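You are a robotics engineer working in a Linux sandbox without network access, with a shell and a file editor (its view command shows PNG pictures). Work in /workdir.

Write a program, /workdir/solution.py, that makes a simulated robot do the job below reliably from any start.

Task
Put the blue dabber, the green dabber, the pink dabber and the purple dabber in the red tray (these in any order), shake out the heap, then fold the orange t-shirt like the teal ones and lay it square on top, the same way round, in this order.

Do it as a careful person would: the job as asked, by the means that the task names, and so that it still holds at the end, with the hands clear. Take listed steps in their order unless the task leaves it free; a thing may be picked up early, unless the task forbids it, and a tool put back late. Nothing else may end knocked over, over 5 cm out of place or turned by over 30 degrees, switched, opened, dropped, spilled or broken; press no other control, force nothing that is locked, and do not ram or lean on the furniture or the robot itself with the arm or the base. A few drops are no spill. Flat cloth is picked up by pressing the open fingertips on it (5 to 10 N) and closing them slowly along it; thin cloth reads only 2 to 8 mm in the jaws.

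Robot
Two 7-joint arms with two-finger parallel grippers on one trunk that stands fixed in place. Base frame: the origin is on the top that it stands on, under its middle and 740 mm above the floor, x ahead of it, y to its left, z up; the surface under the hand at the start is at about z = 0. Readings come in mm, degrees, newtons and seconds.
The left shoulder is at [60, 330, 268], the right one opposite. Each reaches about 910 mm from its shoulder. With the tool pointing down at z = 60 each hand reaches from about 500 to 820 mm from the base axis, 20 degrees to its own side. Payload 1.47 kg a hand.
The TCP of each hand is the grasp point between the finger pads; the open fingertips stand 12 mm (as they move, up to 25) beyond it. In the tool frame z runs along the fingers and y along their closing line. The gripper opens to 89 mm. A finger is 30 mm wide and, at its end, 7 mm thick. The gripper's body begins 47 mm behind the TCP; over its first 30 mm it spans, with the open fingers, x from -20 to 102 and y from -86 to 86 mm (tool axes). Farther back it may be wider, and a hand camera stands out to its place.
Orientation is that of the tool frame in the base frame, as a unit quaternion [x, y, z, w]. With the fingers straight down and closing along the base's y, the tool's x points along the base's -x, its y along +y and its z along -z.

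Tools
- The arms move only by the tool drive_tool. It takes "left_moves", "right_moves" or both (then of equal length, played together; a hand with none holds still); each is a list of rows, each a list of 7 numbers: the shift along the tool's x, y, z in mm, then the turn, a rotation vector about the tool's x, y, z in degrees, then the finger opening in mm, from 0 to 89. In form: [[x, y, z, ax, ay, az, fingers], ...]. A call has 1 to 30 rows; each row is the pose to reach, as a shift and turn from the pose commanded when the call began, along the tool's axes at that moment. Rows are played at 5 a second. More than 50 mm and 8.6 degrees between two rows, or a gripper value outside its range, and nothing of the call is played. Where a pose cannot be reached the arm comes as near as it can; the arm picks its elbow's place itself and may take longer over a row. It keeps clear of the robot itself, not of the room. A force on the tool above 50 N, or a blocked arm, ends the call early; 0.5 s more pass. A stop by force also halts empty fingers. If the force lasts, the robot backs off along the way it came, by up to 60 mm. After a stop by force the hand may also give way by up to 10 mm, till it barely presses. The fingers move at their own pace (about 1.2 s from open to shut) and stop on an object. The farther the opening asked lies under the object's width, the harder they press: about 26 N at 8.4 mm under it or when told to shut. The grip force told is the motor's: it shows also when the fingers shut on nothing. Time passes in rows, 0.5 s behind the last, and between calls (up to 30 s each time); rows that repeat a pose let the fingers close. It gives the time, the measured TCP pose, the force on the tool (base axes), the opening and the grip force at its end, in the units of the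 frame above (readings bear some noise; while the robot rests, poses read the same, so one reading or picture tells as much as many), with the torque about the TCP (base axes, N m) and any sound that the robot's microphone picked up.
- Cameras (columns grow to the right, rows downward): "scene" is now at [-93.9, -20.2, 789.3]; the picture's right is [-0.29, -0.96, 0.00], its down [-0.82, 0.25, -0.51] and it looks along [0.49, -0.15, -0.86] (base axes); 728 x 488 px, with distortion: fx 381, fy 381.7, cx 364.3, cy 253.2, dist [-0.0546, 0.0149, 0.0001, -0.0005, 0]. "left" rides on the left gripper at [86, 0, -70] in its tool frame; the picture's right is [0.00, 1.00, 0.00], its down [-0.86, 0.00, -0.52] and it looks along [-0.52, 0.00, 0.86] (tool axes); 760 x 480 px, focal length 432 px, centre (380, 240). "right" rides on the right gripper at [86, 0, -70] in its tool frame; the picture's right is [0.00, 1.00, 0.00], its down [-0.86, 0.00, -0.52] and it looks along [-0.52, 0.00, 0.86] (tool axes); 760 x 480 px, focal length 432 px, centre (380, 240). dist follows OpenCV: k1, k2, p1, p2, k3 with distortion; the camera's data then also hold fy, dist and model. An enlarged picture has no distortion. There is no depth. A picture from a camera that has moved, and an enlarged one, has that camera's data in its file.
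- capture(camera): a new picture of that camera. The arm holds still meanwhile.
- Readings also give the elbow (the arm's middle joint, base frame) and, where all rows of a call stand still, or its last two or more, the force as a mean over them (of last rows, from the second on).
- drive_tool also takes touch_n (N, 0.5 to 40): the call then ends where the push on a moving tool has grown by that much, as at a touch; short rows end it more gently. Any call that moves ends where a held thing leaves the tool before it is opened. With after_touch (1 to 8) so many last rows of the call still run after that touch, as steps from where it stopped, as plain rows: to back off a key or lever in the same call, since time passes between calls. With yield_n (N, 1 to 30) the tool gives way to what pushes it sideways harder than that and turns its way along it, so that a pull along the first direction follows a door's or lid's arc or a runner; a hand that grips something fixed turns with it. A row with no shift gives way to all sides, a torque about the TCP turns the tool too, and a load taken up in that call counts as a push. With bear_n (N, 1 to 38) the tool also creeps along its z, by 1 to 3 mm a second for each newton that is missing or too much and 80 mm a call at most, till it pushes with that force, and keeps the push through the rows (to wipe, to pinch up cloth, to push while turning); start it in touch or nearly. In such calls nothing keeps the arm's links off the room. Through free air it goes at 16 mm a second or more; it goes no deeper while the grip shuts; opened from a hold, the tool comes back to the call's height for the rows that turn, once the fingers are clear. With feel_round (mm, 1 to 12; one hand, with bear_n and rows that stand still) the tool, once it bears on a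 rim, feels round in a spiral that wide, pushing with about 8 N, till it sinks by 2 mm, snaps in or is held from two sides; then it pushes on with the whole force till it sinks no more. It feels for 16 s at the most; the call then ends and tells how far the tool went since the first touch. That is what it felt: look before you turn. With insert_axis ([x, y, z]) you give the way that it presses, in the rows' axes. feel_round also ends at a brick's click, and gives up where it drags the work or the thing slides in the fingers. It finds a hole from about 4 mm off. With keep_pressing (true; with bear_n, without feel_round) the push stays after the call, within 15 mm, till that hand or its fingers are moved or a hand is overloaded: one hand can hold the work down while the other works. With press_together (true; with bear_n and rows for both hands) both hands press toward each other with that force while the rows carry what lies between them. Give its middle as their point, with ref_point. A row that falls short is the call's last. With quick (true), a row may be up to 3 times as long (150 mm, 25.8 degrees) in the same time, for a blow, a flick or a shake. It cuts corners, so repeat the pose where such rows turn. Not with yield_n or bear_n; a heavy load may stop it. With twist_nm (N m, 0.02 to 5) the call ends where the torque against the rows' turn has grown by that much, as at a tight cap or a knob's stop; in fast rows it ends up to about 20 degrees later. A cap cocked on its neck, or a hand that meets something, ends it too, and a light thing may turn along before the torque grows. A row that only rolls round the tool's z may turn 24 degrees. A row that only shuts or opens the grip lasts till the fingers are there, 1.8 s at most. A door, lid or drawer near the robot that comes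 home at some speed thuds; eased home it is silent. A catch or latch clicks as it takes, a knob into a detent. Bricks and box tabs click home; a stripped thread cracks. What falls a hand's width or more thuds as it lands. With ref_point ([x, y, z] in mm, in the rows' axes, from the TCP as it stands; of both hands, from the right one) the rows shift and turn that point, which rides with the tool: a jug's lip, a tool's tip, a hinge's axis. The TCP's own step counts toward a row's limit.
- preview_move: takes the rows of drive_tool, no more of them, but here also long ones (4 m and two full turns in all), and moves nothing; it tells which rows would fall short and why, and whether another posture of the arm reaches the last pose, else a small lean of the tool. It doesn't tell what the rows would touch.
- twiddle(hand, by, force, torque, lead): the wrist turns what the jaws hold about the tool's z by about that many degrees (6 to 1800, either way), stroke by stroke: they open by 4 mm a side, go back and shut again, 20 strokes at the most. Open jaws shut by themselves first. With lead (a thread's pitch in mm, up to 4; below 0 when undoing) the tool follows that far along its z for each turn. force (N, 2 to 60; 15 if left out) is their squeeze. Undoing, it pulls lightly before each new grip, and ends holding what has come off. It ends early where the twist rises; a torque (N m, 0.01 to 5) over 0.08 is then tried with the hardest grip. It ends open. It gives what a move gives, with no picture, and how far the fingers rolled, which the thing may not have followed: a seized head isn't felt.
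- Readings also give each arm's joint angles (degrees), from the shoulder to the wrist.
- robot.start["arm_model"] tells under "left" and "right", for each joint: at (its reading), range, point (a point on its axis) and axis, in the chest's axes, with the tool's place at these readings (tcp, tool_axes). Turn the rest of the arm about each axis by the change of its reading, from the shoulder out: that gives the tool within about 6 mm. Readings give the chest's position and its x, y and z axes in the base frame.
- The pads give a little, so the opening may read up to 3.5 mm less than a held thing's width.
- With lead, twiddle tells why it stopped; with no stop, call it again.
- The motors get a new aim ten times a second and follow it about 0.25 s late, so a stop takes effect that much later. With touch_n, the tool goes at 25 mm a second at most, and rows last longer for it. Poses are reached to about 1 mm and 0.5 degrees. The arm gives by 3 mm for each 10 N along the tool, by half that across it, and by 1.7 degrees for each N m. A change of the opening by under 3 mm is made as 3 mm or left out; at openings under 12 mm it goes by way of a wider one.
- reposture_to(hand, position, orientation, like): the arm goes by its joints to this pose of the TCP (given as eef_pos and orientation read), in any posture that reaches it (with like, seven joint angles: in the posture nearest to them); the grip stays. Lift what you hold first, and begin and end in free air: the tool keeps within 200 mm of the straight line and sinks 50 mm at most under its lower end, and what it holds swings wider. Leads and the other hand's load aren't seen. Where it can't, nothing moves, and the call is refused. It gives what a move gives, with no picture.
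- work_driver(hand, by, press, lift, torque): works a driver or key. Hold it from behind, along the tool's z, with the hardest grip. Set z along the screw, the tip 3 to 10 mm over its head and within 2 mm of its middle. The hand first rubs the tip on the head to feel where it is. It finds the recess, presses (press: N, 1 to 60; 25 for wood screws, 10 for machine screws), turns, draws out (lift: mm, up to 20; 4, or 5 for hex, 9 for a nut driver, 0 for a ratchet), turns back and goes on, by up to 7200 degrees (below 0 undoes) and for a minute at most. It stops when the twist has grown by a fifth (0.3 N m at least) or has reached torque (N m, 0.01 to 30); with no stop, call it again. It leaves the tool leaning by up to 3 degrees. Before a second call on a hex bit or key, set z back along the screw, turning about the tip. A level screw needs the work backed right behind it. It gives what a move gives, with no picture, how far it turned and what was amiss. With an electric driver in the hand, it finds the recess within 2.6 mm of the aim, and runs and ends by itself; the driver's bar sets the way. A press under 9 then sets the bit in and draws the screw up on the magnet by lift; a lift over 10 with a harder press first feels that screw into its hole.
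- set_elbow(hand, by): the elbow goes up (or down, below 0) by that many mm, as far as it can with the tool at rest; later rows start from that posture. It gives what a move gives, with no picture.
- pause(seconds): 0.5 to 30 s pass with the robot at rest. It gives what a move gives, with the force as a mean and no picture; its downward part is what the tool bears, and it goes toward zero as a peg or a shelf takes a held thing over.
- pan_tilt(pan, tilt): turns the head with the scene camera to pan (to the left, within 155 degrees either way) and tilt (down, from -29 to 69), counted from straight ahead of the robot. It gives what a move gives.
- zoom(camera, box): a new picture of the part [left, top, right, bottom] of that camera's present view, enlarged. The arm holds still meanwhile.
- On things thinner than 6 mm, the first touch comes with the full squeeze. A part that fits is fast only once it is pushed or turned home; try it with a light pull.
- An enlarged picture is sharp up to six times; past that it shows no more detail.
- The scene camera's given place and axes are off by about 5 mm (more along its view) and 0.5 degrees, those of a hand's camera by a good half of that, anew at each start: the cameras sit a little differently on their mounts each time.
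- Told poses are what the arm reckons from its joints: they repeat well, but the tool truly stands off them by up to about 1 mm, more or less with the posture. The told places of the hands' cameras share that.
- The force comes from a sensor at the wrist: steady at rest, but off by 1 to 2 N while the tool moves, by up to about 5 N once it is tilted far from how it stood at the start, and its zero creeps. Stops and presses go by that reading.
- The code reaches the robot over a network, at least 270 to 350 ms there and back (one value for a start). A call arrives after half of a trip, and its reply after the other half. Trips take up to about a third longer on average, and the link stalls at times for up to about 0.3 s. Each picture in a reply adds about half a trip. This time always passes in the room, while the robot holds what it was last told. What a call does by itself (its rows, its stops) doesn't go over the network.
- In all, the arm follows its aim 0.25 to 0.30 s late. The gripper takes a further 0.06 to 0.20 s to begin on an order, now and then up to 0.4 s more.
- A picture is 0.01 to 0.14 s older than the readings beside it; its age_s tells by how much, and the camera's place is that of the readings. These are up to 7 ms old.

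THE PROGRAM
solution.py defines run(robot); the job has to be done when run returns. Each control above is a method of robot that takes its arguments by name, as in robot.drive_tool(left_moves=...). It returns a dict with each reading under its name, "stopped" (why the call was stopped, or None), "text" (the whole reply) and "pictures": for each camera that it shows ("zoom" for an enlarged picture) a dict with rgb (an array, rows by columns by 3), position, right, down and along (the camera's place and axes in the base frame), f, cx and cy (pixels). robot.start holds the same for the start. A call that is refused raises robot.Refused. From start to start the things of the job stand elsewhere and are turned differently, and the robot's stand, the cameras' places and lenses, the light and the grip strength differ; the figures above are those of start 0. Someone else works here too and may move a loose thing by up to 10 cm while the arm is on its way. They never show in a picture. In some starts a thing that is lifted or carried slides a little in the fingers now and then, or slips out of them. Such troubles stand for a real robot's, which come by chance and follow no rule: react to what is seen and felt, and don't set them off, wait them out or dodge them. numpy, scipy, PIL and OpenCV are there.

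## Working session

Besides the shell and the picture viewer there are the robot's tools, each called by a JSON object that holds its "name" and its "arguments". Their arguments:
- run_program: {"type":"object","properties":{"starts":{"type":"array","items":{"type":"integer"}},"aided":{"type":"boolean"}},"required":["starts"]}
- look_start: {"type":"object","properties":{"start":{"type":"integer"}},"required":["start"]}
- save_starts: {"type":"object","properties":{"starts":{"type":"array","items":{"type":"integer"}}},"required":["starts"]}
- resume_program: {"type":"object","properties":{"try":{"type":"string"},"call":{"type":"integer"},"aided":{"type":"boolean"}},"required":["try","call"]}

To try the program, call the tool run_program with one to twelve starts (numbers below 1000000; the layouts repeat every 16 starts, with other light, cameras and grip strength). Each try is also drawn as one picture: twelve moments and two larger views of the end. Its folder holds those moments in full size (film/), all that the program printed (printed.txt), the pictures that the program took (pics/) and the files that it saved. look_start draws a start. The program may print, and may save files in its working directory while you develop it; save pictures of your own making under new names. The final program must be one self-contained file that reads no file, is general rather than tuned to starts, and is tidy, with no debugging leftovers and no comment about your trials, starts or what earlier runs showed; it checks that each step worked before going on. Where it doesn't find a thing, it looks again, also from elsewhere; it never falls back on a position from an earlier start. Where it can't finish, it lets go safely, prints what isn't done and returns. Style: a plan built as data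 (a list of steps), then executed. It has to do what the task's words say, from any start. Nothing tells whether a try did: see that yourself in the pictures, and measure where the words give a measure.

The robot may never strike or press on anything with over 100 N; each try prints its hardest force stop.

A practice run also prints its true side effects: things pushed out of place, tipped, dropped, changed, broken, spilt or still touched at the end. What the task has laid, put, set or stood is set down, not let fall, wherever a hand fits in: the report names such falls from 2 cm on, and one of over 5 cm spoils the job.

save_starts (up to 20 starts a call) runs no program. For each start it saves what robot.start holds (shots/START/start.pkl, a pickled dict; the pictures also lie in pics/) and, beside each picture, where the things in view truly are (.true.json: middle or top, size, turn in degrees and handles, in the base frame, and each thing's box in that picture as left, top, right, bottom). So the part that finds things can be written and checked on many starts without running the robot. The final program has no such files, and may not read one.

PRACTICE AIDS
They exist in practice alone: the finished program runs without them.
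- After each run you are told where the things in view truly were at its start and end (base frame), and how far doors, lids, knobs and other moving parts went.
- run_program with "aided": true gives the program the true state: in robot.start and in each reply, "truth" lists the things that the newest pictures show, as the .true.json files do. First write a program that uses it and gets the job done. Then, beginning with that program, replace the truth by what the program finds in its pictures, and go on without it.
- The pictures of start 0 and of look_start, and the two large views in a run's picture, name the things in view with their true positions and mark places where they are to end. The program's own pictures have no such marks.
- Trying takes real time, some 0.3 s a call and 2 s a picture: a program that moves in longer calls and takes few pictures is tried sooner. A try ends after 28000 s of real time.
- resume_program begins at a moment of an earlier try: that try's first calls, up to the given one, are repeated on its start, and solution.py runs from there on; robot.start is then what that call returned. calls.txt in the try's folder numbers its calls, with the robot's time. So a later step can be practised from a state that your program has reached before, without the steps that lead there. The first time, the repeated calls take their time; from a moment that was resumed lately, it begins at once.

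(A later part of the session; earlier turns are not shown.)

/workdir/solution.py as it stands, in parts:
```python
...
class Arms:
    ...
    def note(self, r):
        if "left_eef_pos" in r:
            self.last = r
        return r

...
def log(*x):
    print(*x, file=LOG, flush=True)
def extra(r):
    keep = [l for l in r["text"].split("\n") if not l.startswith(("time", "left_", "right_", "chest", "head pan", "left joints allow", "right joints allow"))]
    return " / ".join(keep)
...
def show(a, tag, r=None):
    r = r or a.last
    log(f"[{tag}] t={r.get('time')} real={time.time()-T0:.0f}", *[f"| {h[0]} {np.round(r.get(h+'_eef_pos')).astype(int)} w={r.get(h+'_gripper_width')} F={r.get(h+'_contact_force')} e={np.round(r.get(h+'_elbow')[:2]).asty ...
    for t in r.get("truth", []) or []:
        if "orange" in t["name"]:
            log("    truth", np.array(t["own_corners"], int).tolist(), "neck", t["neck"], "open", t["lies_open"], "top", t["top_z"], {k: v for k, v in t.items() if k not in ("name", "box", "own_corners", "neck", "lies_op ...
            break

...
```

View /workdir/pics/s.png

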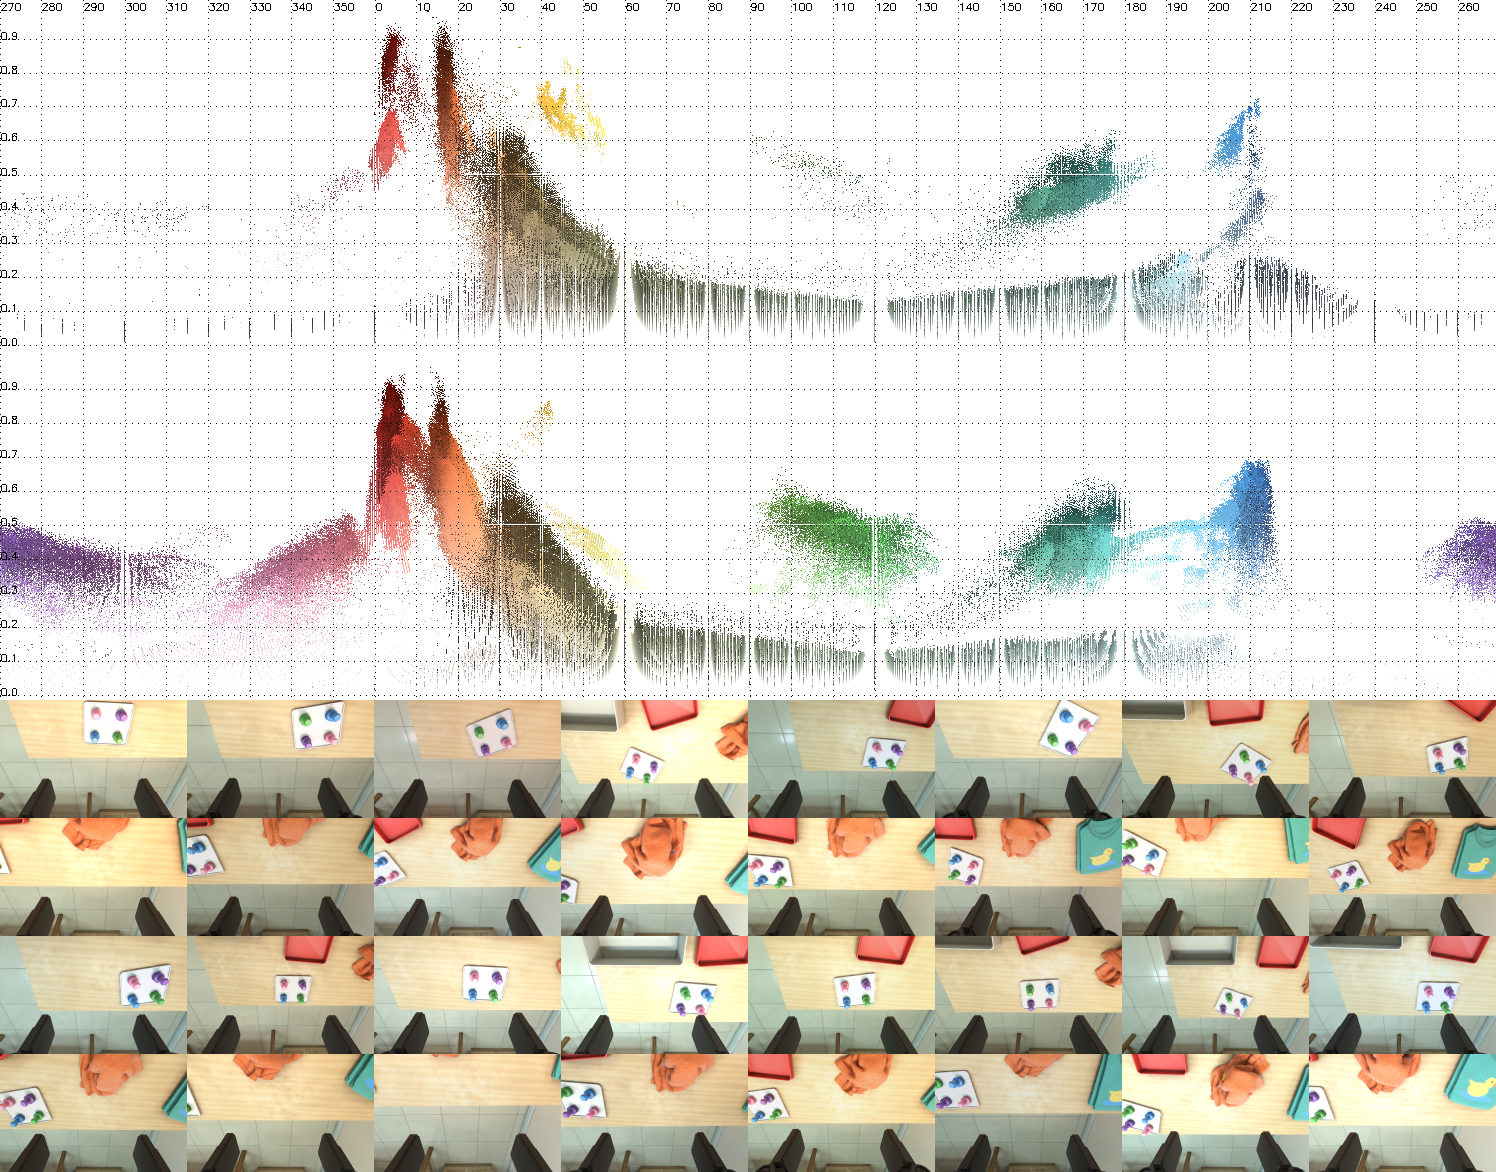

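```bash
mkdir -p /workdir/src && cd /workdir/src && cat > 1_base.py <<'EOF'
"""Put four dabbers in the red tray, shake out the orange t-shirt, fold it and lay it on the teal pile.

Lengths are in mm, angles in degrees, places in the base frame. A heading is an angle about the vertical,
counted from straight ahead. The job is the list PLAN at the end of the file; run() works through it.
"""
from dataclasses import dataclass
from itertools import combinations, product
from typing import Callable

import cv2
import numpy as np
from scipy import ndimage
from scipy.optimize import least_squares
from scipy.spatial.transform import Rotation

HANDS = ("left", "right")
SIDE = {"left": 1, "right": -1}


class Setback(Exception):
    """Something did not work; the plan decides where to take up the job again."""


def unit(heading):
    return np.array([np.cos(np.radians(heading)), np.sin(np.radians(heading))])


def heading_of(vector):
    return float(np.degrees(np.arctan2(vector[1], vector[0])))


def wrap(angle):
    return (angle + 180.0) % 360.0 - 180.0


def norm(vector):
    return float(np.linalg.norm(vector))


def at_height(points, z):
    points = np.asarray(points, float)
    return np.concatenate([points, np.full(points.shape[:-1] + (1,), float(z))], -1)


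@dataclass
class Frame:
    """A place on the table with its own axes: along its heading, and across to the left."""
    origin: np.ndarray
    heading: float

    def axes(self):
        return np.array([unit(self.heading), unit(self.heading + 90)])

    def world(self, local):
        return self.origin + np.asarray(local, float) @ self.axes()

    def local(self, world):
        return (np.asarray(world, float) - self.origin) @ self.axes().T


@dataclass
class Box(Frame):
    """A rectangle round its origin; size is its length along the heading and its width."""
    size: np.ndarray
    height: float = 0.0

    def corners(self, margin=0.0):
        return self.world(np.array([[1, 1], [-1, 1], [-1, -1], [1, -1]]) * (self.size / 2 + margin))

    def distance(self, points):
        """How far points lie outside it; below 0 inside."""
        over = np.abs(self.local(points)) - self.size / 2
        return np.linalg.norm(np.maximum(over, 0), axis=-1) + np.minimum(over.max(-1), 0)
EOF
cat > 2_arms.py <<'EOF'


# ---------------------------------------------------------------------------------------------- arms

SHOULDER = {hand: np.array([60.0, 330.0 * side]) for hand, side in SIDE.items()}
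SHOULDER_Z = 268.0
UPPER_ARM, FOREARM = 297.7, 351.2
WRIST_OFFSET, WRIST_TO_TIP = 76.0, 272.0
TIP = 25.0              # the nearly shut fingertips stand this far beyond the TCP
ELBOW_ROOM = 150.0      # kept between an elbow joint and a wall
HOVER = 120.0           # fingertips at this height clear all that stands on the table
FINGERS_DOWN = Rotation.from_quat([0, 1, 0, 0])


@dataclass
class Pose:
    """A hand, told by its fingertips. With yaw 180 the fingers close along y and the camera is on the far side.

    lean tips the fingers away from the shoulder; left out, it is the least that the arm needs there.
    """
    xy: np.ndarray
    z: float
    yaw: float
    opening: float = 0.0
    lean: float = None


def bearing(hand, xy):
    return heading_of(np.asarray(xy[:2]) - SHOULDER[hand])


def roll(hand, xy, yaw):
    """How far the wrist is rolled from the middle of its range."""
    return yaw - 180.0 - bearing(hand, xy)


def easiest_half_turns(hand, stations):
    """The half turns to add to the yaws of these (xy, yaw) so that the wrist rolls least."""
    return min((-360, -180, 0, 180, 360), key=lambda add: max(abs(roll(hand, xy, yaw + add)) for xy, yaw in stations))


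def arm_triangle(hand, tip, lean):
    """For an arm in its upright plane: the wrist's reach and distance, and the upper arm's elevation (radians)."""
    lean = np.radians(lean)
    reach = norm(tip[:2] - SHOULDER[hand]) - WRIST_TO_TIP * np.sin(lean) - WRIST_OFFSET * np.cos(lean)
    rise = tip[2] - SHOULDER_Z + WRIST_TO_TIP * np.cos(lean) - WRIST_OFFSET * np.sin(lean)
    distance = np.hypot(reach, rise)
    cosine = (UPPER_ARM ** 2 + distance ** 2 - FOREARM ** 2) / (2 * UPPER_ARM * distance)
    return reach, distance, np.arctan2(rise, reach) + np.arccos(np.clip(cosine, -1, 1))


def tool_pose(state):
    """The TCP and its rotation for a state [tip x, y, z, yaw, lean toward x, lean toward y, opening]."""
    turn = (Rotation.from_rotvec([state[5], -state[4], 0], degrees=True)
            * Rotation.from_euler("z", state[3], degrees=True) * FINGERS_DOWN)
    return state[:3] - turn.apply([0, 0, TIP]), turn


class Arms:
    """Moves the hands through poses, leaning them so that the arms reach and the elbows stay off the walls."""

    def __init__(self, robot):
        self.robot = robot
        self.reading = robot.start
        self.back_wall = min(self.reading[hand + "_elbow"][0] for hand in HANDS) - ELBOW_ROOM
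        self.side_wall = SHOULDER["left"][1] + 2 * ELBOW_ROOM
        self.aim = {hand: self.measured(hand, self.width(hand)) for hand in HANDS}

    def width(self, hand):
        return self.reading[hand + "_gripper_width"]

    def tip(self, hand):
        return self.aim[hand][:3].copy()

    def pose(self, hand, **changes):
        state = self.aim[hand]
        return Pose(**{"xy": state[:2].copy(), "z": state[2], "yaw": state[3], "opening": state[6], **changes})

    def measured(self, hand, opening):
        turn = Rotation.from_quat(self.reading[hand + "_orientation"])
        fingers = turn.apply([0, 0, 1])
        tip = np.array(self.reading[hand + "_eef_pos"]) + TIP * fingers
        lean = unit(heading_of(fingers)) * np.degrees(np.arctan2(norm(fingers[:2]), -fingers[2]))
        upright = Rotation.from_rotvec([-lean[1], lean[0], 0], degrees=True) * turn
        rolled = wrap(roll(hand, tip, heading_of(upright.apply([0, 1, 0])) - 90))
        return np.array([*tip, rolled + 180 + bearing(hand, tip), *lean, opening])

    def least_lean(self, hand, tip):
        leans = np.arange(-45, 65, 0.25)
        reach, distance, elevation = arm_triangle(hand, tip, leans)
        elbow = SHOULDER[hand] + np.outer(UPPER_ARM * np.cos(elevation), unit(bearing(hand, tip)))
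        excess = [distance - 622, 146 - distance, 120 - reach,
                  self.back_wall + ELBOW_ROOM - elbow[:, 0], elbow[:, 1] + ELBOW_ROOM - self.side_wall]
        return leans[np.argmin(10 * np.maximum(excess, 0).sum(0) + np.abs(leans))]

    def lean_vector(self, hand, tip, lean=None):
        return unit(bearing(hand, tip)) * (self.least_lean(hand, tip) if lean is None else lean)

    def state(self, hand, pose):
        tip = at_height(pose.xy, pose.z)
        return np.array([*tip, pose.yaw, *self.lean_vector(hand, tip, pose.lean), pose.opening])

    def between(self, hand, first, last, count):
        """count states from first to last; on the way the lean follows what the arm needs."""
        states = np.linspace(first, last, count + 1)
        needed = np.array([self.lean_vector(hand, state[:3]) for state in states])
        states[:, 4:6] += needed - np.linspace(needed[0], needed[-1], count + 1)
        return states

    def leg(self, start, goal, shift, turn):
        """Rows for all hands from one waypoint to the next, none longer than shift and turn."""
        count = 1
        while True:
            states = {hand: self.between(hand, start[hand], goal[hand], count) for hand in goal}
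            longest = 0.0
            for rows in states.values():
                tools = [tool_pose(state) for state in rows]
                for (p, r), (q, s) in zip(tools, tools[1:]):
                    longest = max(longest, norm(q - p) / shift, np.degrees((r.inv() * s).magnitude()) / turn)
            if longest <= 1.001 or count >= 60:
                return {hand: list(rows[1:]) for hand, rows in states.items()}
            count = max(count + 1, int(count * longest))

    def move(self, *waypoints, shift=45.0, **options):
        """Drives through waypoints ({hand: Pose}) in rows of at most shift. Tells whether a touch ended it."""
        quick = shift > 50
        now = {hand: self.aim[hand] for hand in HANDS if any(hand in way for way in waypoints)}
        rows = {hand: [] for hand in now}
        for way in waypoints:
            goal = {hand: self.state(hand, way[hand]) if hand in way else now[hand] for hand in now}
            for hand, states in self.leg(now, goal, shift, 20.0 if quick else 8.0).items():
                rows[hand] += states
            now = goal
        if quick:
            options["quick"] = True
        count = len(next(iter(rows.values())))
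        return any(self.play({hand: states[i:i + 30] for hand, states in rows.items()}, options)
                   for i in range(0, count, 30))

    def play(self, rows, options):
        moves = {}
        for hand, states in rows.items():
            origin, turn = tool_pose(self.aim[hand])
            moves[hand + "_moves"] = [
                np.r_[turn.inv().apply(p - origin), (turn.inv() * r).as_rotvec(degrees=True), state[6]].tolist()
                for state, (p, r) in zip(states, map(tool_pose, states))]
        self.reading = self.robot.drive_tool(**moves, **options)
        stopped = self.reading["stopped"]
        off = 0.0
        for hand, states in rows.items():
            measured = self.measured(hand, states[-1][6])
            miss = norm(measured[:3] - states[-1][:3])
            self.aim[hand] = measured if stopped or miss > 7 or "bear_n" in options else states[-1]
            off = max(off, miss)
        touched = bool(stopped) and "touch_n" in options and "as much as was asked" in stopped
        if not touched and (stopped or (off > 12 and "bear_n" not in options)):
            raise Setback(stopped or "a hand fell short of its pose")
        return touched

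    def travel(self, hand, pose):
        """Goes through free air by the joints and arrives with the elbow upright."""
        state = self.state(hand, pose)
        lean = state[4:6] @ unit(bearing(hand, state))
        _, distance, elevation = arm_triangle(hand, state[:3], lean)
        cosine = (UPPER_ARM ** 2 + FOREARM ** 2 - distance ** 2) / (2 * UPPER_ARM * FOREARM)
        shoulder = 79.8 - np.degrees(elevation)
        elbow = 202.9 - np.degrees(np.arccos(np.clip(cosine, -1, 1)))
        like = [-SIDE[hand] * bearing(hand, state), shoulder, 0, elbow, 0, 180 - shoulder - elbow - lean,
                SIDE[hand] * roll(hand, state, pose.yaw)]
        position, turn = tool_pose(state)
        try:
            self.reading = self.robot.reposture_to(hand=hand, position=position.tolist(),
                                                   orientation=turn.as_quat().tolist(), like=[float(q) for q in like])
        except self.robot.Refused:
            self.move({hand: Pose(pose.xy, pose.z, pose.yaw, self.aim[hand][6], pose.lean)})
            return
        state[6] = self.aim[hand][6]
        self.aim[hand] = self.measured(hand, state[6]) if self.reading["stopped"] else state
        if self.reading["stopped"]:
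            raise Setback(self.reading["stopped"])

    def park(self, hands=HANDS):
        """Lifts the hands clear and takes them out of the scene camera's view."""
        low = {hand: self.pose(hand, z=HOVER) for hand in hands if self.tip(hand)[2] < HOVER - 10}
        if low:
            self.move(low)
        for hand in sorted(hands, key=lambda hand: -self.tip(hand)[0]):
            rest = Pose(SHOULDER[hand] + [370, 50 * SIDE[hand]], 270, 180)
            if norm(self.tip(hand) - at_height(rest.xy, rest.z)) > 5:
                self.travel(hand, rest)
EOF
cat > 3_eyes.py <<'EOF'


# ------------------------------------------------------------------------------------------- cameras

HEAD_TILT = 62.0
HUES = {"red": (-6, 11, 0.42), "green": (82, 140, 0.28), "teal": (143, 191, 0.27), "blue": (192, 228, 0.30),
        "purple": (-115, -42, 0.22), "pink": (-41, -3, 0.20)}      # lowest hue, highest hue, least saturation


def disc(radius):
    return cv2.getStructuringElement(cv2.MORPH_ELLIPSE, (2 * radius + 1, 2 * radius + 1))


def morph(mask, operation, radius):
    return cv2.morphologyEx(mask.astype(np.uint8), operation, disc(radius)) > 0


def blobs(mask, least=1):
    """The connected parts of a mask with at least that many pixels, the largest first."""
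    labels, _ = ndimage.label(mask)
    areas = np.bincount(labels.ravel())[1:]
    return [labels == i + 1 for i in np.argsort(-areas)[:12] if areas[i] >= least]


class Colours:
    """Colour classes of an image."""

    def __init__(self, rgb):
        self.rgb = rgb
        hsv = cv2.cvtColor(cv2.GaussianBlur(rgb.astype(np.float32) / 255, (0, 0), 0.8), cv2.COLOR_RGB2HSV)
        self.hue, self.saturation, self.value = (hsv[..., 0] + 120) % 360 - 120, hsv[..., 1], hsv[..., 2]

    def band(self, low, high, saturation):
        return (self.hue >= low) & (self.hue <= high) & (self.saturation >= saturation) & (self.value > 0.14)

    def usual(self, mask, hue, saturation):
        """The median hue and saturation of a class; the given ones where too little of it shows."""
        if mask.sum() < 500:
            return hue, saturation
        return np.median(self.hue[mask]), np.median(self.saturation[mask])

    def wood(self):
        return self.usual(self.band(27, 62, 0.15) & (self.value > 0.4), 38, 0.35)

    def orange(self):
        """Cloth and wood are near in hue, so the line is drawn between the two as this picture shows them."""
        wood_hue, wood_saturation = self.wood()
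        hue, saturation = self.usual(self.band(12, min(27, wood_hue - 9), wood_saturation + 0.12), 18, 0.65)
        return self.band(max(9.5, hue - 9), hue + 0.33 * (wood_hue - hue),
                         wood_saturation + 0.25 * (saturation - wood_saturation))

    def named(self, colour):
        low, high, saturation = HUES[colour]
        if colour in ("red", "pink"):
            border = self.usual(self.band(-6, 11, 0.55), 3, 0)[0] - 7
            low, high = (border, high) if colour == "red" else (low, border)
        return morph(self.band(low, high, saturation), cv2.MORPH_OPEN, 1)

    def black(self):
        return (self.value < 0.42 * np.median(self.value[self.value > 0])) & (self.saturation < 0.5)


class View(Colours):
    """A picture with its camera; fix is a small turn (radians) and shift that correct the camera's place."""

    def __init__(self, picture, fix=(0.0,) * 6):
        super().__init__(picture["rgb"])
        self.picture = picture
        self.focal = np.array([picture["f"], picture.get("fy", picture["f"])])
        self.centre = np.array([picture["cx"], picture["cy"]]) - 0.5
        self.radial = np.asarray(picture.get("dist", (0, 0)))[:2]
        self.correct(fix)

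    def correct(self, fix):
        self.position = np.asarray(self.picture["position"]) + fix[3:]
        self.axes = Rotation.from_rotvec(fix[:3]).apply([self.picture[key] for key in ("right", "down", "along")])

    def stretch(self, flat):
        square = np.minimum((flat ** 2).sum(-1, keepdims=True), 4)
        return 1 + self.radial[0] * square + self.radial[1] * square ** 2

    def pixels(self, points):
        seen = (np.asarray(points, float) - self.position) @ self.axes.T
        flat = seen[..., :2] / np.maximum(seen[..., 2:], 10)
        return self.centre + self.focal * flat * self.stretch(flat)

    def on_plane(self, pixels, z):
        """Where the rays of pixels meet the level z."""
        flat = bent = (np.asarray(pixels, float) - self.centre) / self.focal
        for _ in range(4):
            flat = bent / self.stretch(flat)
        rays = at_height(flat, 1) @ self.axes
        return (self.position + rays * (z - self.position[2]) / np.minimum(rays[..., 2:], -1e-3))[..., :2]

    def middle(self, mask, z):
        return self.on_plane(np.argwhere(mask).mean(0)[::-1], z)

    def silhouette(self, parts):
        """The pixels covered by a body made of convex parts."""
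        image = np.zeros(self.hue.shape, np.uint8)
        for points in parts:
            hull = cv2.convexHull(np.round(self.pixels(points) * 8).astype(np.int32))
            cv2.fillConvexPoly(image, hull, 1, shift=3)
        return image > 0


class Map(Colours):
    """A view laid out on the level z as seen from above, one pixel to the mm, between two corners."""

    def __init__(self, view, z, low, high):
        self.high = np.round(high)
        rows, columns = np.round(self.high - low).astype(int)
        grid = self.places(np.stack(np.mgrid[:rows, :columns], -1))
        source = view.pixels(at_height(grid, z)).astype(np.float32)
        super().__init__(cv2.remap(view.rgb, source[..., 0], source[..., 1], cv2.INTER_LINEAR))

    def places(self, cells):
        return self.high - cells

    def points(self, mask):
        return self.places(np.argwhere(mask))

    def sample(self, image, points):
        cells = np.moveaxis(self.high - np.asarray(points, float), -1, 0)
        return ndimage.map_coordinates(image.astype(np.float32, copy=False), cells, order=1)

    def outline(self, mask):
        contours, _ = cv2.findContours(mask.astype(np.uint8), cv2.RETR_EXTERNAL, cv2.CHAIN_APPROX_NONE)
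        return self.places(max(contours, key=len)[:, 0, ::-1])


class Eyes:
    def __init__(self, robot):
        self.robot = robot
        self.fix = np.zeros(6)
        self.whole = None

    def hand(self, hand):
        return View(self.robot.capture(camera=hand)["pictures"][hand])

    def scene(self):
        self.whole = View(self.robot.capture(camera="scene")["pictures"]["scene"], self.fix)
        return self.whole

    def turn_head(self, pan, tilt):
        self.robot.pan_tilt(pan=pan, tilt=tilt)
        return self.scene()

    def zoom(self, low, high, z=0.0):
        """An enlarged scene picture of the rectangle between two corners."""
        corners = self.whole.pixels(at_height(list(product(*zip(low, high))), z))
        size = np.array(self.whole.hue.shape[::-1])
        half = size * min((np.ptp(corners, axis=0) / size).max(), 1) / 2
        middle = np.clip((corners.min(0) + corners.max(0)) / 2, half, size - half)
        box = [int(round(v)) for v in (*(middle - half), *(middle + half))]
        return View(self.robot.zoom(camera="scene", box=box)["pictures"]["zoom"], self.fix)

    def map(self, low, high, z):
        return Map(self.zoom(low, high, z), z, low, high)


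def climb(score, start, steps, halvings=4):
    """A pattern search for the highest score near start; gives the values and their score."""
    values, steps = np.array(start, float), np.array(steps, float)
    best = score(values)
    for _ in range(halvings):
        for _ in range(40):
            before = best
            for step in (*np.diag(steps), *np.diag(-steps)):
                value = score(values + step)
                if value > best:
                    values, best = values + step, value
            if best == before:
                break
        steps /= 2
    return values, best


def bounding_box(points, heading, trim=0.5, height=0.0):
    """The tightest box round points that is turned by at most 45 degrees from heading."""
    points = points[::max(1, len(points) // 6000)]

    def limits(angle):
        return np.percentile(Frame(np.zeros(2), angle).local(points), [trim, 100 - trim], axis=0)

    for spread, step in ((45, 3), (3, 0.25)):
        heading = min(heading + np.arange(-spread, spread, step), key=lambda a: np.ptp(limits(a), axis=0).prod())
    span = limits(heading)
    return Box(Frame(np.zeros(2), heading).world(span.mean(0)), heading, np.ptp(span, axis=0), height)
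EOF
cat > 4_survey.py <<'EOF'


# -------------------------------------------------------------------------------------------- survey

class Job:
    """The robot and what has been found out so far."""

    def __init__(self, robot):
        self.arms, self.eyes = Arms(robot), Eyes(robot)
        self.far_edge = None
        self.tray = self.palette = self.pile = None
        self.stowed = {}        # colour: place of each dabber that is in the tray
        self.shirt = None       # the shirt as it lay flat
        self.packet = None      # the folded shirt


def table_edge(view, axis, span, across):
    """Where the wood ends along a base axis, searched outward over span: the sharpest fall in yellowness."""
    along = np.arange(*span, np.sign(span[1] - span[0]) * 2.0)
    grid = np.stack(np.meshgrid(along, np.arange(*across, 5.0), indexing="ij"), -1)
    source = view.pixels(at_height(grid[..., ::1 - 2 * axis], 0)).astype(np.float32)
    rgb = cv2.remap(view.rgb, source[..., 0], source[..., 1], cv2.INTER_LINEAR, borderMode=cv2.BORDER_REPLICATE)
    yellowness = np.median(np.log((rgb[..., 1] + 5.0) / (rgb[..., 2] + 5.0)), axis=1)
    fall = -ndimage.gaussian_filter1d(yellowness, 3, order=1)
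    if fall.max() < 0.008:
        raise Setback("the table's edge is not in view")
    return along[np.argmax(fall)]


def survey_room(job):
    """Finds the walls behind and beside the robot, and the table's far edge."""
    behind = job.eyes.turn_head(100, 69)
    job.arms.back_wall = table_edge(behind, 0, (-100, -450), (80, 600))
    job.arms.side_wall = table_edge(behind, 1, (500, 950), (job.arms.back_wall + 20, 0))
    job.arms.park()
    job.far_edge = table_edge(job.eyes.turn_head(0, HEAD_TILT), 0, (400, 850), (-400, 400))


def calibrate_scene_camera(job):
    """Corrects the scene camera's place by where it sees the shut fingertips."""
    arms, eyes = job.arms, job.eyes
    eyes.fix = np.zeros(6)
    sightings = []
    for x in (job.far_edge - 170, 260):
        arms.move({hand: Pose([x, 150 * SIDE[hand]], HOVER + 20, 180, lean=0) for hand in HANDS}, shift=70)
        arms.move({hand: arms.pose(hand, lean=0) for hand in HANDS})
        for hand in HANDS:
            tip = arms.measured(hand, 0)[:3]
            corner = tip[:2] - [15, 7 * SIDE[hand]]
            view = eyes.zoom(corner - 60, corner + 60, tip[2])
            near = Map(view, tip[2], corner - 40, corner + 40)
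            for fingers in blobs(morph(near.black(), cv2.MORPH_OPEN, 2), 250)[:1]:
                points = near.points(fingers) * [1, SIDE[hand]]
                seen = np.array([points[:, 0].min(), points[points[:, 0] < points[:, 0].min() + 15, 1].min()]) - 0.5
                sightings.append((view, view.pixels([seen[0], seen[1] * SIDE[hand], tip[2]]), corner, tip[2]))
    arms.park()

    def misses(fix):
        for view, *_ in sightings:
            view.correct(fix)
        return np.concatenate([view.on_plane(pixel, z) - corner for view, pixel, corner, z in sightings])

    if len(sightings) < 3:
        raise Setback("the scene camera does not see the fingertips")
    usual = np.array([0.01, 0.01, 0.01, 5, 5, 7])
    found = least_squares(lambda v: np.r_[misses(v * usual), v], np.zeros(6), loss="soft_l1", f_scale=2).x * usual
    note("calibration", misses(np.zeros(6)), misses(found), found / usual)  #DEV
    if np.median(np.abs(misses(found))) > 3:
        raise Setback("the sightings of the fingertips disagree")
    eyes.fix = found
EOF
cat > 5_dabbers.py <<'EOF'


# ------------------------------------------------------------------------------------------- dabbers

DABBERS = ("blue", "green", "pink", "purple")
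DABBER_PARTS = ((16.5, 0, 20), (7.5, 20, 43), (10.0, 43, 53))       # radius, from, to along its axis
TRAY_SIZE, TRAY_RIM, TRAY_FLOOR = np.array([140.0, 160.0]), 30.0, 4.0
KNOB_GRIP_Z, LYING_GRIP_Z = 33.0, 10.0
DABBER_LEAN = -14.0     # lets the hand set a dabber upright close to its own shoulder


@dataclass
class Dabber:
    xy: np.ndarray      # the middle of its wide foot
    lying: float = None  # the heading from foot to knob if it has fallen over


def dabber_body(xy, lying=None):
    ring = unit(np.arange(0, 360, 20)).T
    parts = [np.vstack([at_height(radius * ring, z) for z in ends]) for radius, *ends in DABBER_PARTS]
    if lying is None:
        return [part + [*xy, TRAY_FLOOR] for part in parts]
    turn = Rotation.from_euler("yz", [95, lying], degrees=True)
    return [turn.apply(part - [0, 0, 10]) + [*xy, 19] for part in parts]


def overlap(a, b):
    return np.count_nonzero(a & b) / max(np.count_nonzero(a | b), 1)


def find_dabber(job, view, colour, close=False):
    """The dabber of that colour in a view, or None. From close by it also tells how a fallen one lies."""
    mask = morph(view.named(colour), cv2.MORPH_CLOSE, 3)
    cloth = view.named("teal") | view.orange()
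    best, found = 0.35, None
    for blob in blobs(mask, 40)[:4]:
        start = view.middle(blob, 26)
        around = morph(blob, cv2.MORPH_DILATE, 6) & ~morph(blob, cv2.MORPH_DILATE, 3)
        if not 0 < start[0] < job.far_edge + 10 or (colour == "blue" and cloth[around].mean() > 0.5):
            continue
        xy, score = climb(lambda v: overlap(view.silhouette(dabber_body(v)), blob), start, [4, 4])
        options = [(score + 0.06, Dabber(xy))]
        if close and score < 0.8:
            for heading in range(0, 360, 60):
                v, fit = climb(lambda v: overlap(view.silhouette(dabber_body(v[:2], v[2])), blob),
                               [*(view.middle(blob, 18) - 9 * unit(heading)), heading], [4, 4, 16], 3)
                options.append((fit, Dabber(v[:2], v[2])))
        note("dabber", colour, [(round(s, 2), d) for s, d in options])  #DEV
        for score, dabber in options:
            if score > best:
                best, found = score, dabber
    return found


def seek_dabber(job, colour):
    """Looks over the table with the scene camera, then from several places with the hands' cameras."""
    for low, high in (((100, -620), (job.far_edge, -100)), ((60, -450), (job.far_edge, 450))):
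        dabber = find_dabber(job, job.eyes.zoom(low, high), colour)
        if dabber:
            return dabber
    for hand, direction in (("right", 0), ("right", -35), ("right", 40), ("left", -40), ("left", 0)):
        job.arms.park([other for other in HANDS if other != hand])
        job.arms.travel(hand, Pose(SHOULDER[hand] + 420 * unit(direction), 280, 180 + direction, lean=10))
        dabber = find_dabber(job, job.eyes.hand(hand), colour)
        if dabber:
            return dabber
    raise Setback(f"the {colour} dabber is nowhere to be seen")


def find_tray(view, expected=None):
    """Fits the tray to the red in a view; only bare wood counts against it, so it may be partly hidden."""
    red = blobs(morph(view.named("red"), cv2.MORPH_OPEN, 2), 800)
    if not red:
        return None
    wood = view.band(20, 62, 0.7 * view.wood()[1]) & ~view.black()
    evidence = np.any(red, axis=0) * 1.0 - wood - 0.1

    def score(v):
        box = Box(v[:2], v[2], TRAY_SIZE)
        rim = (box.corners(-12)[:, None] + 12 * unit(np.arange(0, 360, 30)).T).reshape(-1, 2)
        return evidence[view.silhouette([np.vstack([at_height(rim, 2), at_height(rim, TRAY_RIM)])])].sum()

    starts = [[*view.middle(red[0], 15), heading] for heading in (-45, 0, 45, 90)]
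    if expected:
        starts = [[*expected.origin, expected.heading], [*starts[0][:2], expected.heading]]
    v, _ = max((climb(score, start, [8, 8, 8]) for start in starts), key=lambda result: result[1])
    note("tray", v)  #DEV
    return Box(v[:2], v[2], TRAY_SIZE, TRAY_RIM)


def seek_tray(job):
    job.tray = (find_tray(job.eyes.zoom((100, -620), (job.far_edge, -100)))
                or find_tray(job.eyes.hand("right")) or find_tray(job.eyes.scene()))
    if not job.tray:
        raise Setback("the red tray is nowhere to be seen")


def free_slot(job, hand):
    """The free quarter of the tray that is farthest from the shoulder, or else the roomiest one."""
    slots = job.tray.world(list(product((-30, 30), (-36, 36))))
    room = [min([norm(slot - xy) for xy in job.stowed.values()] + [48]) for slot in slots]
    return max(zip(slots, room), key=lambda s: 100 * s[1] - norm(s[0] - SHOULDER[hand]))[0]


def pick_dabber(job, hand, colour, dabber):
    """Takes the dabber by its knob, or by its foot if it lies. Gives the pose of the grip."""
    arms = job.arms
    for _ in range(4):
        if dabber.lying is None:
            grip = Pose(dabber.xy, KNOB_GRIP_Z, 180 + bearing(hand, dabber.xy), 46, DABBER_LEAN)
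        else:
            yaw = dabber.lying + easiest_half_turns(hand, [(dabber.xy, dabber.lying)])
            grip = Pose(dabber.xy, LYING_GRIP_Z, yaw, 56, 0)
        while arm_triangle(hand, at_height(grip.xy, HOVER), grip.lean)[1] > 630:
            grip.lean += 1
        above = Pose(grip.xy, HOVER - 10, grip.yaw, grip.opening, grip.lean)
        if norm(arms.tip(hand) - at_height(above.xy, above.z)) < 20:
            break
        arms.travel(hand, above)
        dabber = find_dabber(job, job.eyes.hand(hand), colour, close=True)
        if not dabber:
            raise Setback(f"the {colour} dabber is no longer there")
    else:
        raise Setback(f"the {colour} dabber does not stay in place")
    arms.move(*[{hand: above}] * (1 + int(abs(arms.width(hand) - grip.opening) / 15)))
    if arms.move({hand: Pose(grip.xy, 62, grip.yaw, grip.opening, grip.lean)}) or arms.move({hand: grip}, touch_n=5):
        raise Setback(f"the fingers met something beside the {colour} dabber")
    grip.opening = 8 if dabber.lying is None else 20
    arms.move({hand: grip})
    if arms.width(hand) < grip.opening + 4:
        raise Setback(f"the fingers missed the {colour} dabber")
    return grip


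def stow_dabber(job, colour):
    arms = job.arms
    job.stowed.pop(colour, None)
    arms.park()
    seek_tray(job)
    dabber = seek_dabber(job, colour)
    if job.tray.distance(dabber.xy) < -12:
        job.stowed[colour] = dabber.xy
        return
    hand = min(HANDS, key=lambda hand: max(norm(xy - SHOULDER[hand]) for xy in (dabber.xy, job.tray.origin)))
    grip = pick_dabber(job, hand, colour, dabber)
    rolled, carry_z = roll(hand, grip.xy, grip.yaw), grip.z + 72

    def holding(xy, z, opening=grip.opening):
        needed = arms.least_lean(hand, at_height(xy, z))
        lean = min(needed, grip.lean) if needed <= 0 else needed
        return {hand: Pose(xy, z, rolled + 180 + bearing(hand, xy), opening, lean)}

    way = [holding(grip.xy, carry_z)]
    for _ in range(3):
        slot = free_slot(job, hand)
        arms.move(*way, holding(slot, carry_z), shift=35)
        way, before = [], job.tray
        now = find_tray(job.eyes.hand(hand), before)
        if not now or norm(now.world(before.local(slot)) - slot) < 10:
            break
        job.tray, job.stowed = now, {name: now.world(before.local(xy)) for name, xy in job.stowed.items()}
    if arms.width(hand) < grip.opening + 3:
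        raise Setback(f"the {colour} dabber slipped out of the fingers")
    arms.move(holding(slot, grip.z + 20), shift=30)
    arms.move(holding(slot, grip.z - 5), shift=2.5, touch_n=2.5)
    z, opening = arms.tip(hand)[2], arms.width(hand) + 18
    arms.move(holding(slot, z, opening))
    arms.move(holding(slot, 70, opening), holding(slot, HOVER, opening), shift=30)
    job.stowed[colour] = slot


def check_dabbers(job):
    """Looks at the tray again, and fetches any dabber that is not in it."""
    for _ in range(3):
        job.arms.park()
        seek_tray(job)
        view = job.eyes.zoom(job.tray.origin - 110, job.tray.origin + 110)
        places = {colour: (find_dabber(job, view, colour) or seek_dabber(job, colour)).xy for colour in DABBERS}
        job.stowed = {colour: xy for colour, xy in places.items() if job.tray.distance(xy) < -12}
        if len(job.stowed) == len(DABBERS):
            return
        for colour in set(DABBERS) - set(job.stowed):
            stow_dabber(job, colour)
    raise Setback("not all dabbers are in the tray")
EOF
cat > ../dev/hooks.py <<'EOF'


# ---- development hooks
import os, time, pickle, traceback
np.set_printoptions(suppress=True, precision=1, linewidth=220)
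T0 = time.time()
LOG = open("log.txt", "w")
START = int(os.getcwd().split("start")[-1].split("_")[0])
def note(*x):
    print("   ", *x, file=LOG, flush=True)
COUNT = [0]
def draw(name, m, mask=None, lines=(), dots=(), text=""):
    im = np.ascontiguousarray(m.rgb[..., ::-1])
    if mask is not None:
        cs, _ = cv2.findContours(mask.astype(np.uint8), cv2.RETR_LIST, cv2.CHAIN_APPROX_NONE)
        cv2.drawContours(im, cs, -1, (0, 160, 0), 1)
    for l in lines:
        cv2.polylines(im, [np.round((m.high - np.array(l))[:, ::-1]).astype(np.int32)], True, (255, 0, 0), 1)
    for d in dots:
        cv2.circle(im, tuple(int(v) for v in (m.high - d)[::-1]), 4, (255, 0, 255), -1)
    cv2.putText(im, text, (3, im.shape[0] - 8), 0, 0.6, (0, 0, 0), 2)
    COUNT[0] += 1
    cv2.imwrite(f"d{COUNT[0]:02d}_{name}.png", im)
def keep(name, obj):
    COUNT[0] += 1
    pickle.dump(obj, open(f"k{COUNT[0]:02d}_{name}.pkl", "wb"))
class Spy:
    def __init__(self, robot):
        self.r, self.start, self.Refused, self.n = robot, robot.start, robot.Refused, 0
        self.truth = robot.start.get("truth")
        self.seen = None
    def __getattr__(self, name):
        def call(**kw):
            self.n += 1
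            try:
                r = getattr(self.r, name)(**kw)
            except self.Refused as e:
                print(f"#{self.n} {name} REFUSED {e}", file=LOG, flush=True); raise
            who = [f.name for f in traceback.extract_stack()[:-1] if f.name not in ("move", "play", "<genexpr>", "travel")][-1]
            s = f"#{self.n} {name[:5]} {who}"
            if "left_eef_pos" in r:
                s += f" t={r['time']:.0f}/{time.time() - T0:.0f}"
                for h in HANDS:
                    if h + "_moves" in kw or kw.get("hand") == h:
                        q = r[h + "_joint angles"]
                        s += f" |{h[0]} {np.round(r[h + '_eef_pos']).astype(int).tolist()} w{r[h + '_gripper_width']} F{np.round(r[h + '_contact_force']).astype(int).tolist()} e{np.round(r[h + '_elbow'][:2]).astype(int).tolist()} j{q[2]:.0f},{q[6]:.0f}".replace(", ", ",")
                s += " " + " / ".join(l[:150] for l in r["text"].split("\n") if not l.startswith(("time", "left_", "right_", "chest", "head pan", "left joints allow", "right joints allow")) and "as much as was asked" not in l)
                if r["stopped"] and "as much as" in r["stopped"]: s += " touch"
            print(s, file=LOG, flush=True)
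            if r.get("truth"):
                self.truth = r["truth"]
                for t in r["truth"]:
                    if "orange" in t["name"] and name == "zoom":
                        s = f"truth {np.array(t['own_corners'], int).tolist()} neck {t['neck']} open {t['lies_open']} top {t['top_z']} mid {t['centre']} corners {np.array(t['corners'], int)[:, :2].tolist()}"
                        if s != self.seen: note(s)
                        self.seen = s
            return r
        return call
EOF
cat > ../dev/t1.py <<'EOF'

def run(robot):
    robot = Spy(robot)
    job = Job(robot)
    survey_room(job); note("room", job.arms.back_wall, job.arms.side_wall, job.far_edge)
    calibrate_scene_camera(job); keep("fix", job.eyes.fix)
    for c in DABBERS:
        for k in range(3):
            try:
                stow_dabber(job, c); break
            except Setback as e:
                note("SETBACK", e)
                job.arms.move({"right": job.arms.pose("right", opening=50)})
    check_dabbers(job)
    job.arms.park()
    v = job.eyes.zoom((150, 80), (job.far_edge, 560))
    c = v.middle(blobs(v.named("teal"))[0], 30)
    for dy in (-70, 0, 70):
        job.arms.travel("left", Pose(c + [-30, dy], 250, 180, lean=22)); job.eyes.hand("left")
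    job.arms.park()
    job.eyes.zoom((60, -380), (job.far_edge + 20, 380))
EOF
cat 1_base.py 2_arms.py 3_eyes.py 4_survey.py 5_dabbers.py ../dev/hooks.py ../dev/t1.py > ../solution.py; python3 -m py_compile ../solution.py
```

```text
(no output)
```

{"name": "run_program", "arguments": {"starts": [10,3], "aided": true}}

```text
start 10: the program ran to its end; ended at 144 s after 92 calls; force stops 0; side effects: none; picture: runs/011_start10/film.png
truly, at the start (base frame, mm): dabber middle [517.0, -429.0, 31.0], turned -93.0 degrees; red tray top [241.0, -314.0, 4.0], turned 89.0 degrees; dabber middle [521.0, -349.0, 31.0], turned -93.0 degrees; dabber middle [445.0, -425.0, 31.0], turned -93.0 degrees; dabber middle [449.0, -345.0, 31.0], turned -93.0 degrees; orange t-shirt middle [355.0, -37.0, 33.0], its own corners (two of the hem, then the upper outer ends) [[281.0, -35.0, 2.0], [345.0, -30.0, 2.0], [396.0, -134.0, 1.0], [298.0, 41.0, 1.0]], the middle of its top edge [444.0, -54.0, 2.0], 20% lying open; white palette middle [483.0, -387.0, 5.0], turned 87.0 degrees; red tray middle [241.0, -314.0, 15.0], turned 89.0 degrees; grey shirt tray middle [122.0, -603.0, 43.0], turned 90.0 degrees; folded teal t-shirt middle [406.0, 333.0, 31.0], turned 97.0 degrees; folded teal t-shirt middle [395.0, 323.0, 10.0], turned 95.0 degrees
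truly, at the end (base frame, mm): dabber middle [207.0, -350.0, 31.0], turned -89.0 degrees; red tray top [241.0, -314.0, 4.0], turned 89.0 degrees; dabber middle [208.0, -278.0, 31.0], turned -71.0 degrees; dabber middle [268.0, -351.0, 31.0], turned -85.0 degrees; dabber middle [269.0, -279.0, 31.0], turned -77.0 degrees; orange t-shirt middle [355.0, -37.0, 33.0], its own corners (two of the hem, then the upper outer ends) [[281.0, -35.0, 2.0], [345.0, -30.0, 2.0], [396.0, -134.0, 1.0], [298.0, 41.0, 1.0]], the middle of its top edge [444.0, -54.0, 2.0], 20% lying open; folded teal t-shirt middle [406.0, 333.0, 31.0], turned 97.0 degrees; folded teal t-shirt middle [395.0, 323.0, 10.0], turned 95.0 degrees; white palette middle [483.0, -387.0, 5.0], turned 87.0 degrees; red tray middle [241.0, -314.0, 15.0], turned 89.0 degrees

start 3: the program ran to its end; ended at 141 s after 87 calls; force stops 0; side effects: pressed on wally- with the arm or base; picture: runs/011_start3/film.png
truly, at the start (base frame, mm): dabber middle [572.0, -489.0, 31.0], turned -117.0 degrees; red tray top [303.0, -338.0, 4.0], turned 107.0 degrees; dabber middle [608.0, -417.0, 31.0], turned -117.0 degrees; dabber middle [508.0, -457.0, 31.0], turned -117.0 degrees; dabber middle [544.0, -385.0, 31.0], turned -117.0 degrees; orange t-shirt middle [405.0, -37.0, 33.0], its own corners (two of the hem, then the upper outer ends) [[331.0, -35.0, 2.0], [395.0, -30.0, 2.0], [446.0, -134.0, 1.0], [348.0, 41.0, 1.0]], the middle of its top edge [494.0, -54.0, 2.0], 20% lying open; red tray middle [303.0, -338.0, 15.0], turned 107.0 degrees; white palette middle [558.0, -437.0, 5.0], turned 63.0 degrees; grey shirt tray middle [220.0, -600.0, 43.0], turned 88.0 degrees
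truly, at the end (base frame, mm): dabber middle [264.0, -314.0, 31.0], turned -95.0 degrees; red tray top [303.0, -338.0, 4.0], turned 107.0 degrees; dabber middle [286.0, -383.0, 31.0], turned -121.0 degrees; dabber middle [322.0, -295.0, 31.0], turned -92.0 degrees; dabber middle [345.0, -365.0, 31.0], turned -117.0 degrees; orange t-shirt middle [405.0, -37.0, 33.0], its own corners (two of the hem, then the upper outer ends) [[331.0, -35.0, 2.0], [395.0, -30.0, 2.0], [446.0, -134.0, 1.0], [348.0, 41.0, 1.0]], the middle of its top edge [494.0, -54.0, 2.0], 20% lying open; folded teal t-shirt middle [475.0, 351.0, 31.0], turned 69.0 degrees; folded teal t-shirt middle [466.0, 348.0, 10.0], turned 66.0 degrees; red tray middle [303.0, -338.0, 15.0], turned 107.0 degrees; white palette middle [558.0, -437.0, 5.0], turned 63.0 degrees; grey shirt tray middle [220.0, -600.0, 43.0], turned 88.0 degrees
```

```bash
cd /workdir/runs; head -n 62 011_start10/log.txt | cut -c1-260; grep -E 'room|calib|SETB|REF|leant' 011_start3/log.txt | grep -v '^#.* calibrate' | cut -c1-250
```

```text
#1 pan_t turn_head t=3/2 
#2 captu scene
#3 repos park t=7/6 |l [430,380,295] w88.8 F[0,0,0] e[6,324] j-1,-7 
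#4 repos park t=11/8 |r [430,-380,295] w88.8 F[0,0,0] e[7,-320] j2,-8 
#5 pan_t turn_head t=13/10 
#6 captu scene
    room -250.0 684.0 610.0
#7 drive calibrate_scene_camera t=16/13 |l [439,150,165] w0.0 F[0,0,0] e[82,310] j20,24 |r [440,-150,165] w2.5 F[0,0,0] e[82,-309] j23,24 
#8 drive calibrate_scene_camera t=17/14 |l [440,150,165] w0.0 F[0,0,0] e[81,310] j20,24 |r [440,-150,165] w0.0 F[0,0,0] e[81,-309] j23,23 
#9 zoom zoom
    truth [[281, -35, 2], [345, -30, 2], [396, -134, 1], [298, 41, 1]] neck [444.0, -54.0, 2.0] open 0.2 top 116.0 mid [355.0, -37.0, 33.0] corners [[450, -90], [352, 54], [250, 26], [341, -144]]
#10 zoom zoom
#11 drive calibrate_scene_camera t=19/18 |l [260,150,165] w0.0 F[0,0,0] e[-94,359] j23,28 |r [260,-151,165] w0.0 F[0,0,0] e[-95,-358] j24,27 
#12 drive calibrate_scene_camera t=21/19 |l [260,150,165] w0.0 F[0,0,0] e[-92,358] j23,27 |r [260,-151,165] w0.0 F[0,0,0] e[-93,-357] j24,27 
#13 zoom zoom
#14 zoom zoom
#15 repos park t=24/23 |l [430,379,295] w0.0 F[0,0,0] e[6,324] j-0,-8 
#16 repos park t=27/25 |r [430,-378,294] w0.0 F[0,0,0] e[7,-324] j-1,-7 
    calibration [5.1 8.4 1.8 1.5 3.1 4.2 0.  8.2] [ 0.1  2.4  0.1 -2.8  0.1 -2.2 -0.4  2.8] [-0.8  0.6  0.5  0.8 -0.4 -0. ]
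#17 zoom zoom
    tray [ 236.8 -315.5   -1. ]
#18 zoom zoom
    dabber blue [(np.float64(0.93), Dabber(xy=array([ 511.5, -429.2]), lying=None))]
#19 repos pick_dabber t=31/29 |r [517,-430,135] w0.0 F[0,0,0] e[190,-355] j-3,-0 
#20 captu hand
    dabber blue [(np.float64(0.95), Dabber(xy=array([ 516.2, -429.5]), lying=None))]
#21 drive pick_dabber t=33/32 |r [522,-430,135] w45.5 F[0,0,0] e[194,-355] j-3,-0 
#22 drive pick_dabber t=34/33 |r [522,-430,87] w45.5 F[0,0,0] e[211,-362] j-0,0 
#23 drive pick_dabber t=36/34 |r [522,-430,57] w45.5 F[0,0,0] e[224,-365] j-0,0 
#24 drive pick_dabber t=38/36 |r [522,-430,58] w22.5 F[0,0,0] e[224,-365] j-0,0 
#25 drive stow_dabber t=42/40 |r [214,-352,129] w22.5 F[0,0,0] e[-101,-303] j1,-0 
#26 captu hand
    tray [ 243.8 -316.5   -1. ]
#27 drive stow_dabber t=44/43 |r [213,-352,77] w22.5 F[0,0,0] e[-96,-304] j1,-1 
#28 drive stow_dabber t=47/46 |r [212,-352,58] w22.5 F[0,0,0] e[-76,-308] j1,-1  touch
#29 drive stow_dabber t=49/48 |r [212,-352,58] w40.8 F[0,0,0] e[-72,-308] j1,-0 
#30 drive stow_dabber t=51/49 |r [216,-352,144] w40.8 F[0,0,0] e[-97,-305] j1,-0 
#31 repos park t=53/51 |r [430,-380,295] w40.8 F[0,0,0] e[7,-324] j-1,-7 
#32 zoom zoom
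    tray [ 237.5 -315.5   -1. ]
#33 zoom zoom
    dabber green [(np.float64(0.92), Dabber(xy=array([ 516.5, -349.3]), lying=None))]
#34 repos pick_dabber t=57/55 |r [522,-349,133] w40.8 F[0,0,0] e[189,-338] j2,0 
#35 captu hand
    dabber green [(np.float64(0.94), Dabber(xy=array([ 519.9, -349.5]), lying=None))]
#36 drive pick_dabber t=59/58 |r [526,-349,133] w45.5 F[0,0,0] e[191,-338] j2,0 
#37 drive pick_dabber t=60/59 |r [525,-350,86] w45.5 F[0,0,0] e[211,-339] j2,0 
#38 drive pick_dabber t=63/62 |r [526,-350,57] w45.5 F[0,0,0] e[225,-340] j2,0 
#39 drive pick_dabber t=65/64 |r [526,-349,58] w22.0 F[0,0,1] e[224,-340] j2,0 
#40 drive stow_dabber t=68/67 |r [215,-277,129] w22.0 F[0,0,0] e[-109,-352] j9,-6 
#41 captu hand
    tray [ 244.5 -314.5    0. ]
#42 drive stow_dabber t=70/71 |r [214,-277,78] w22.0 F[0,0,0] e[-85,-349] j10,-5 
#43 drive stow_dabber t=73/74 |r [214,-277,58] w22.0 F[0,0,1] e[-65,-344] j11,-5  touch
#44 drive stow_dabber t=75/75 |r [214,-278,58] w39.5 F[0,0,0] e[-63,-344] j10,-6 
#45 drive stow_dabber t=77/77 |r [215,-278,144] w39.5 F[0,0,0] e[-109,-352] j8,-6 
#46 repos park t=79/80 |r [429,-379,294] w39.2 F[0,0,0] e[7,-323] j-0,-8 
#47 zoom zoom
    tray [ 237.7 -315.6   -1. ]
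#48 zoom zoom
    dabber pink [(np.float64(0.93), Dabber(xy=array([ 439.7, -425.5]), lying=None))]
#49 repos pick_dabber t=83/85 |r [445,-427,134] w39.5 F[0,0,0] e[130,-347] j-3,-0 
#1 pan_t turn_head t=2/1 the head leant on something, up to 161 N / hardest press of base, trunk or arm so far: 159 N / stops so far: 1 / stopped: the robot was blocked; the commanded pose is now the measured one
#3 repos park t=6/6 |l [430,380,295] w88.8 F[0,0,0] e[7,327] j-2,-7 the head leant on something, up to 24 N / hardest press of base, trunk or arm so far: 159 N / stops so far: 1
    room -192.0 680.0 652.0
    calibration [-2.   0.5 -5.5  0.1  0.3 -3.8 -2.6  6.6] [-0.   2.1 -0.2 -1.9  0.3 -3.5 -0.   3. ] [-0.6  0.4  0.7 -0.1 -0.   1.5]
```

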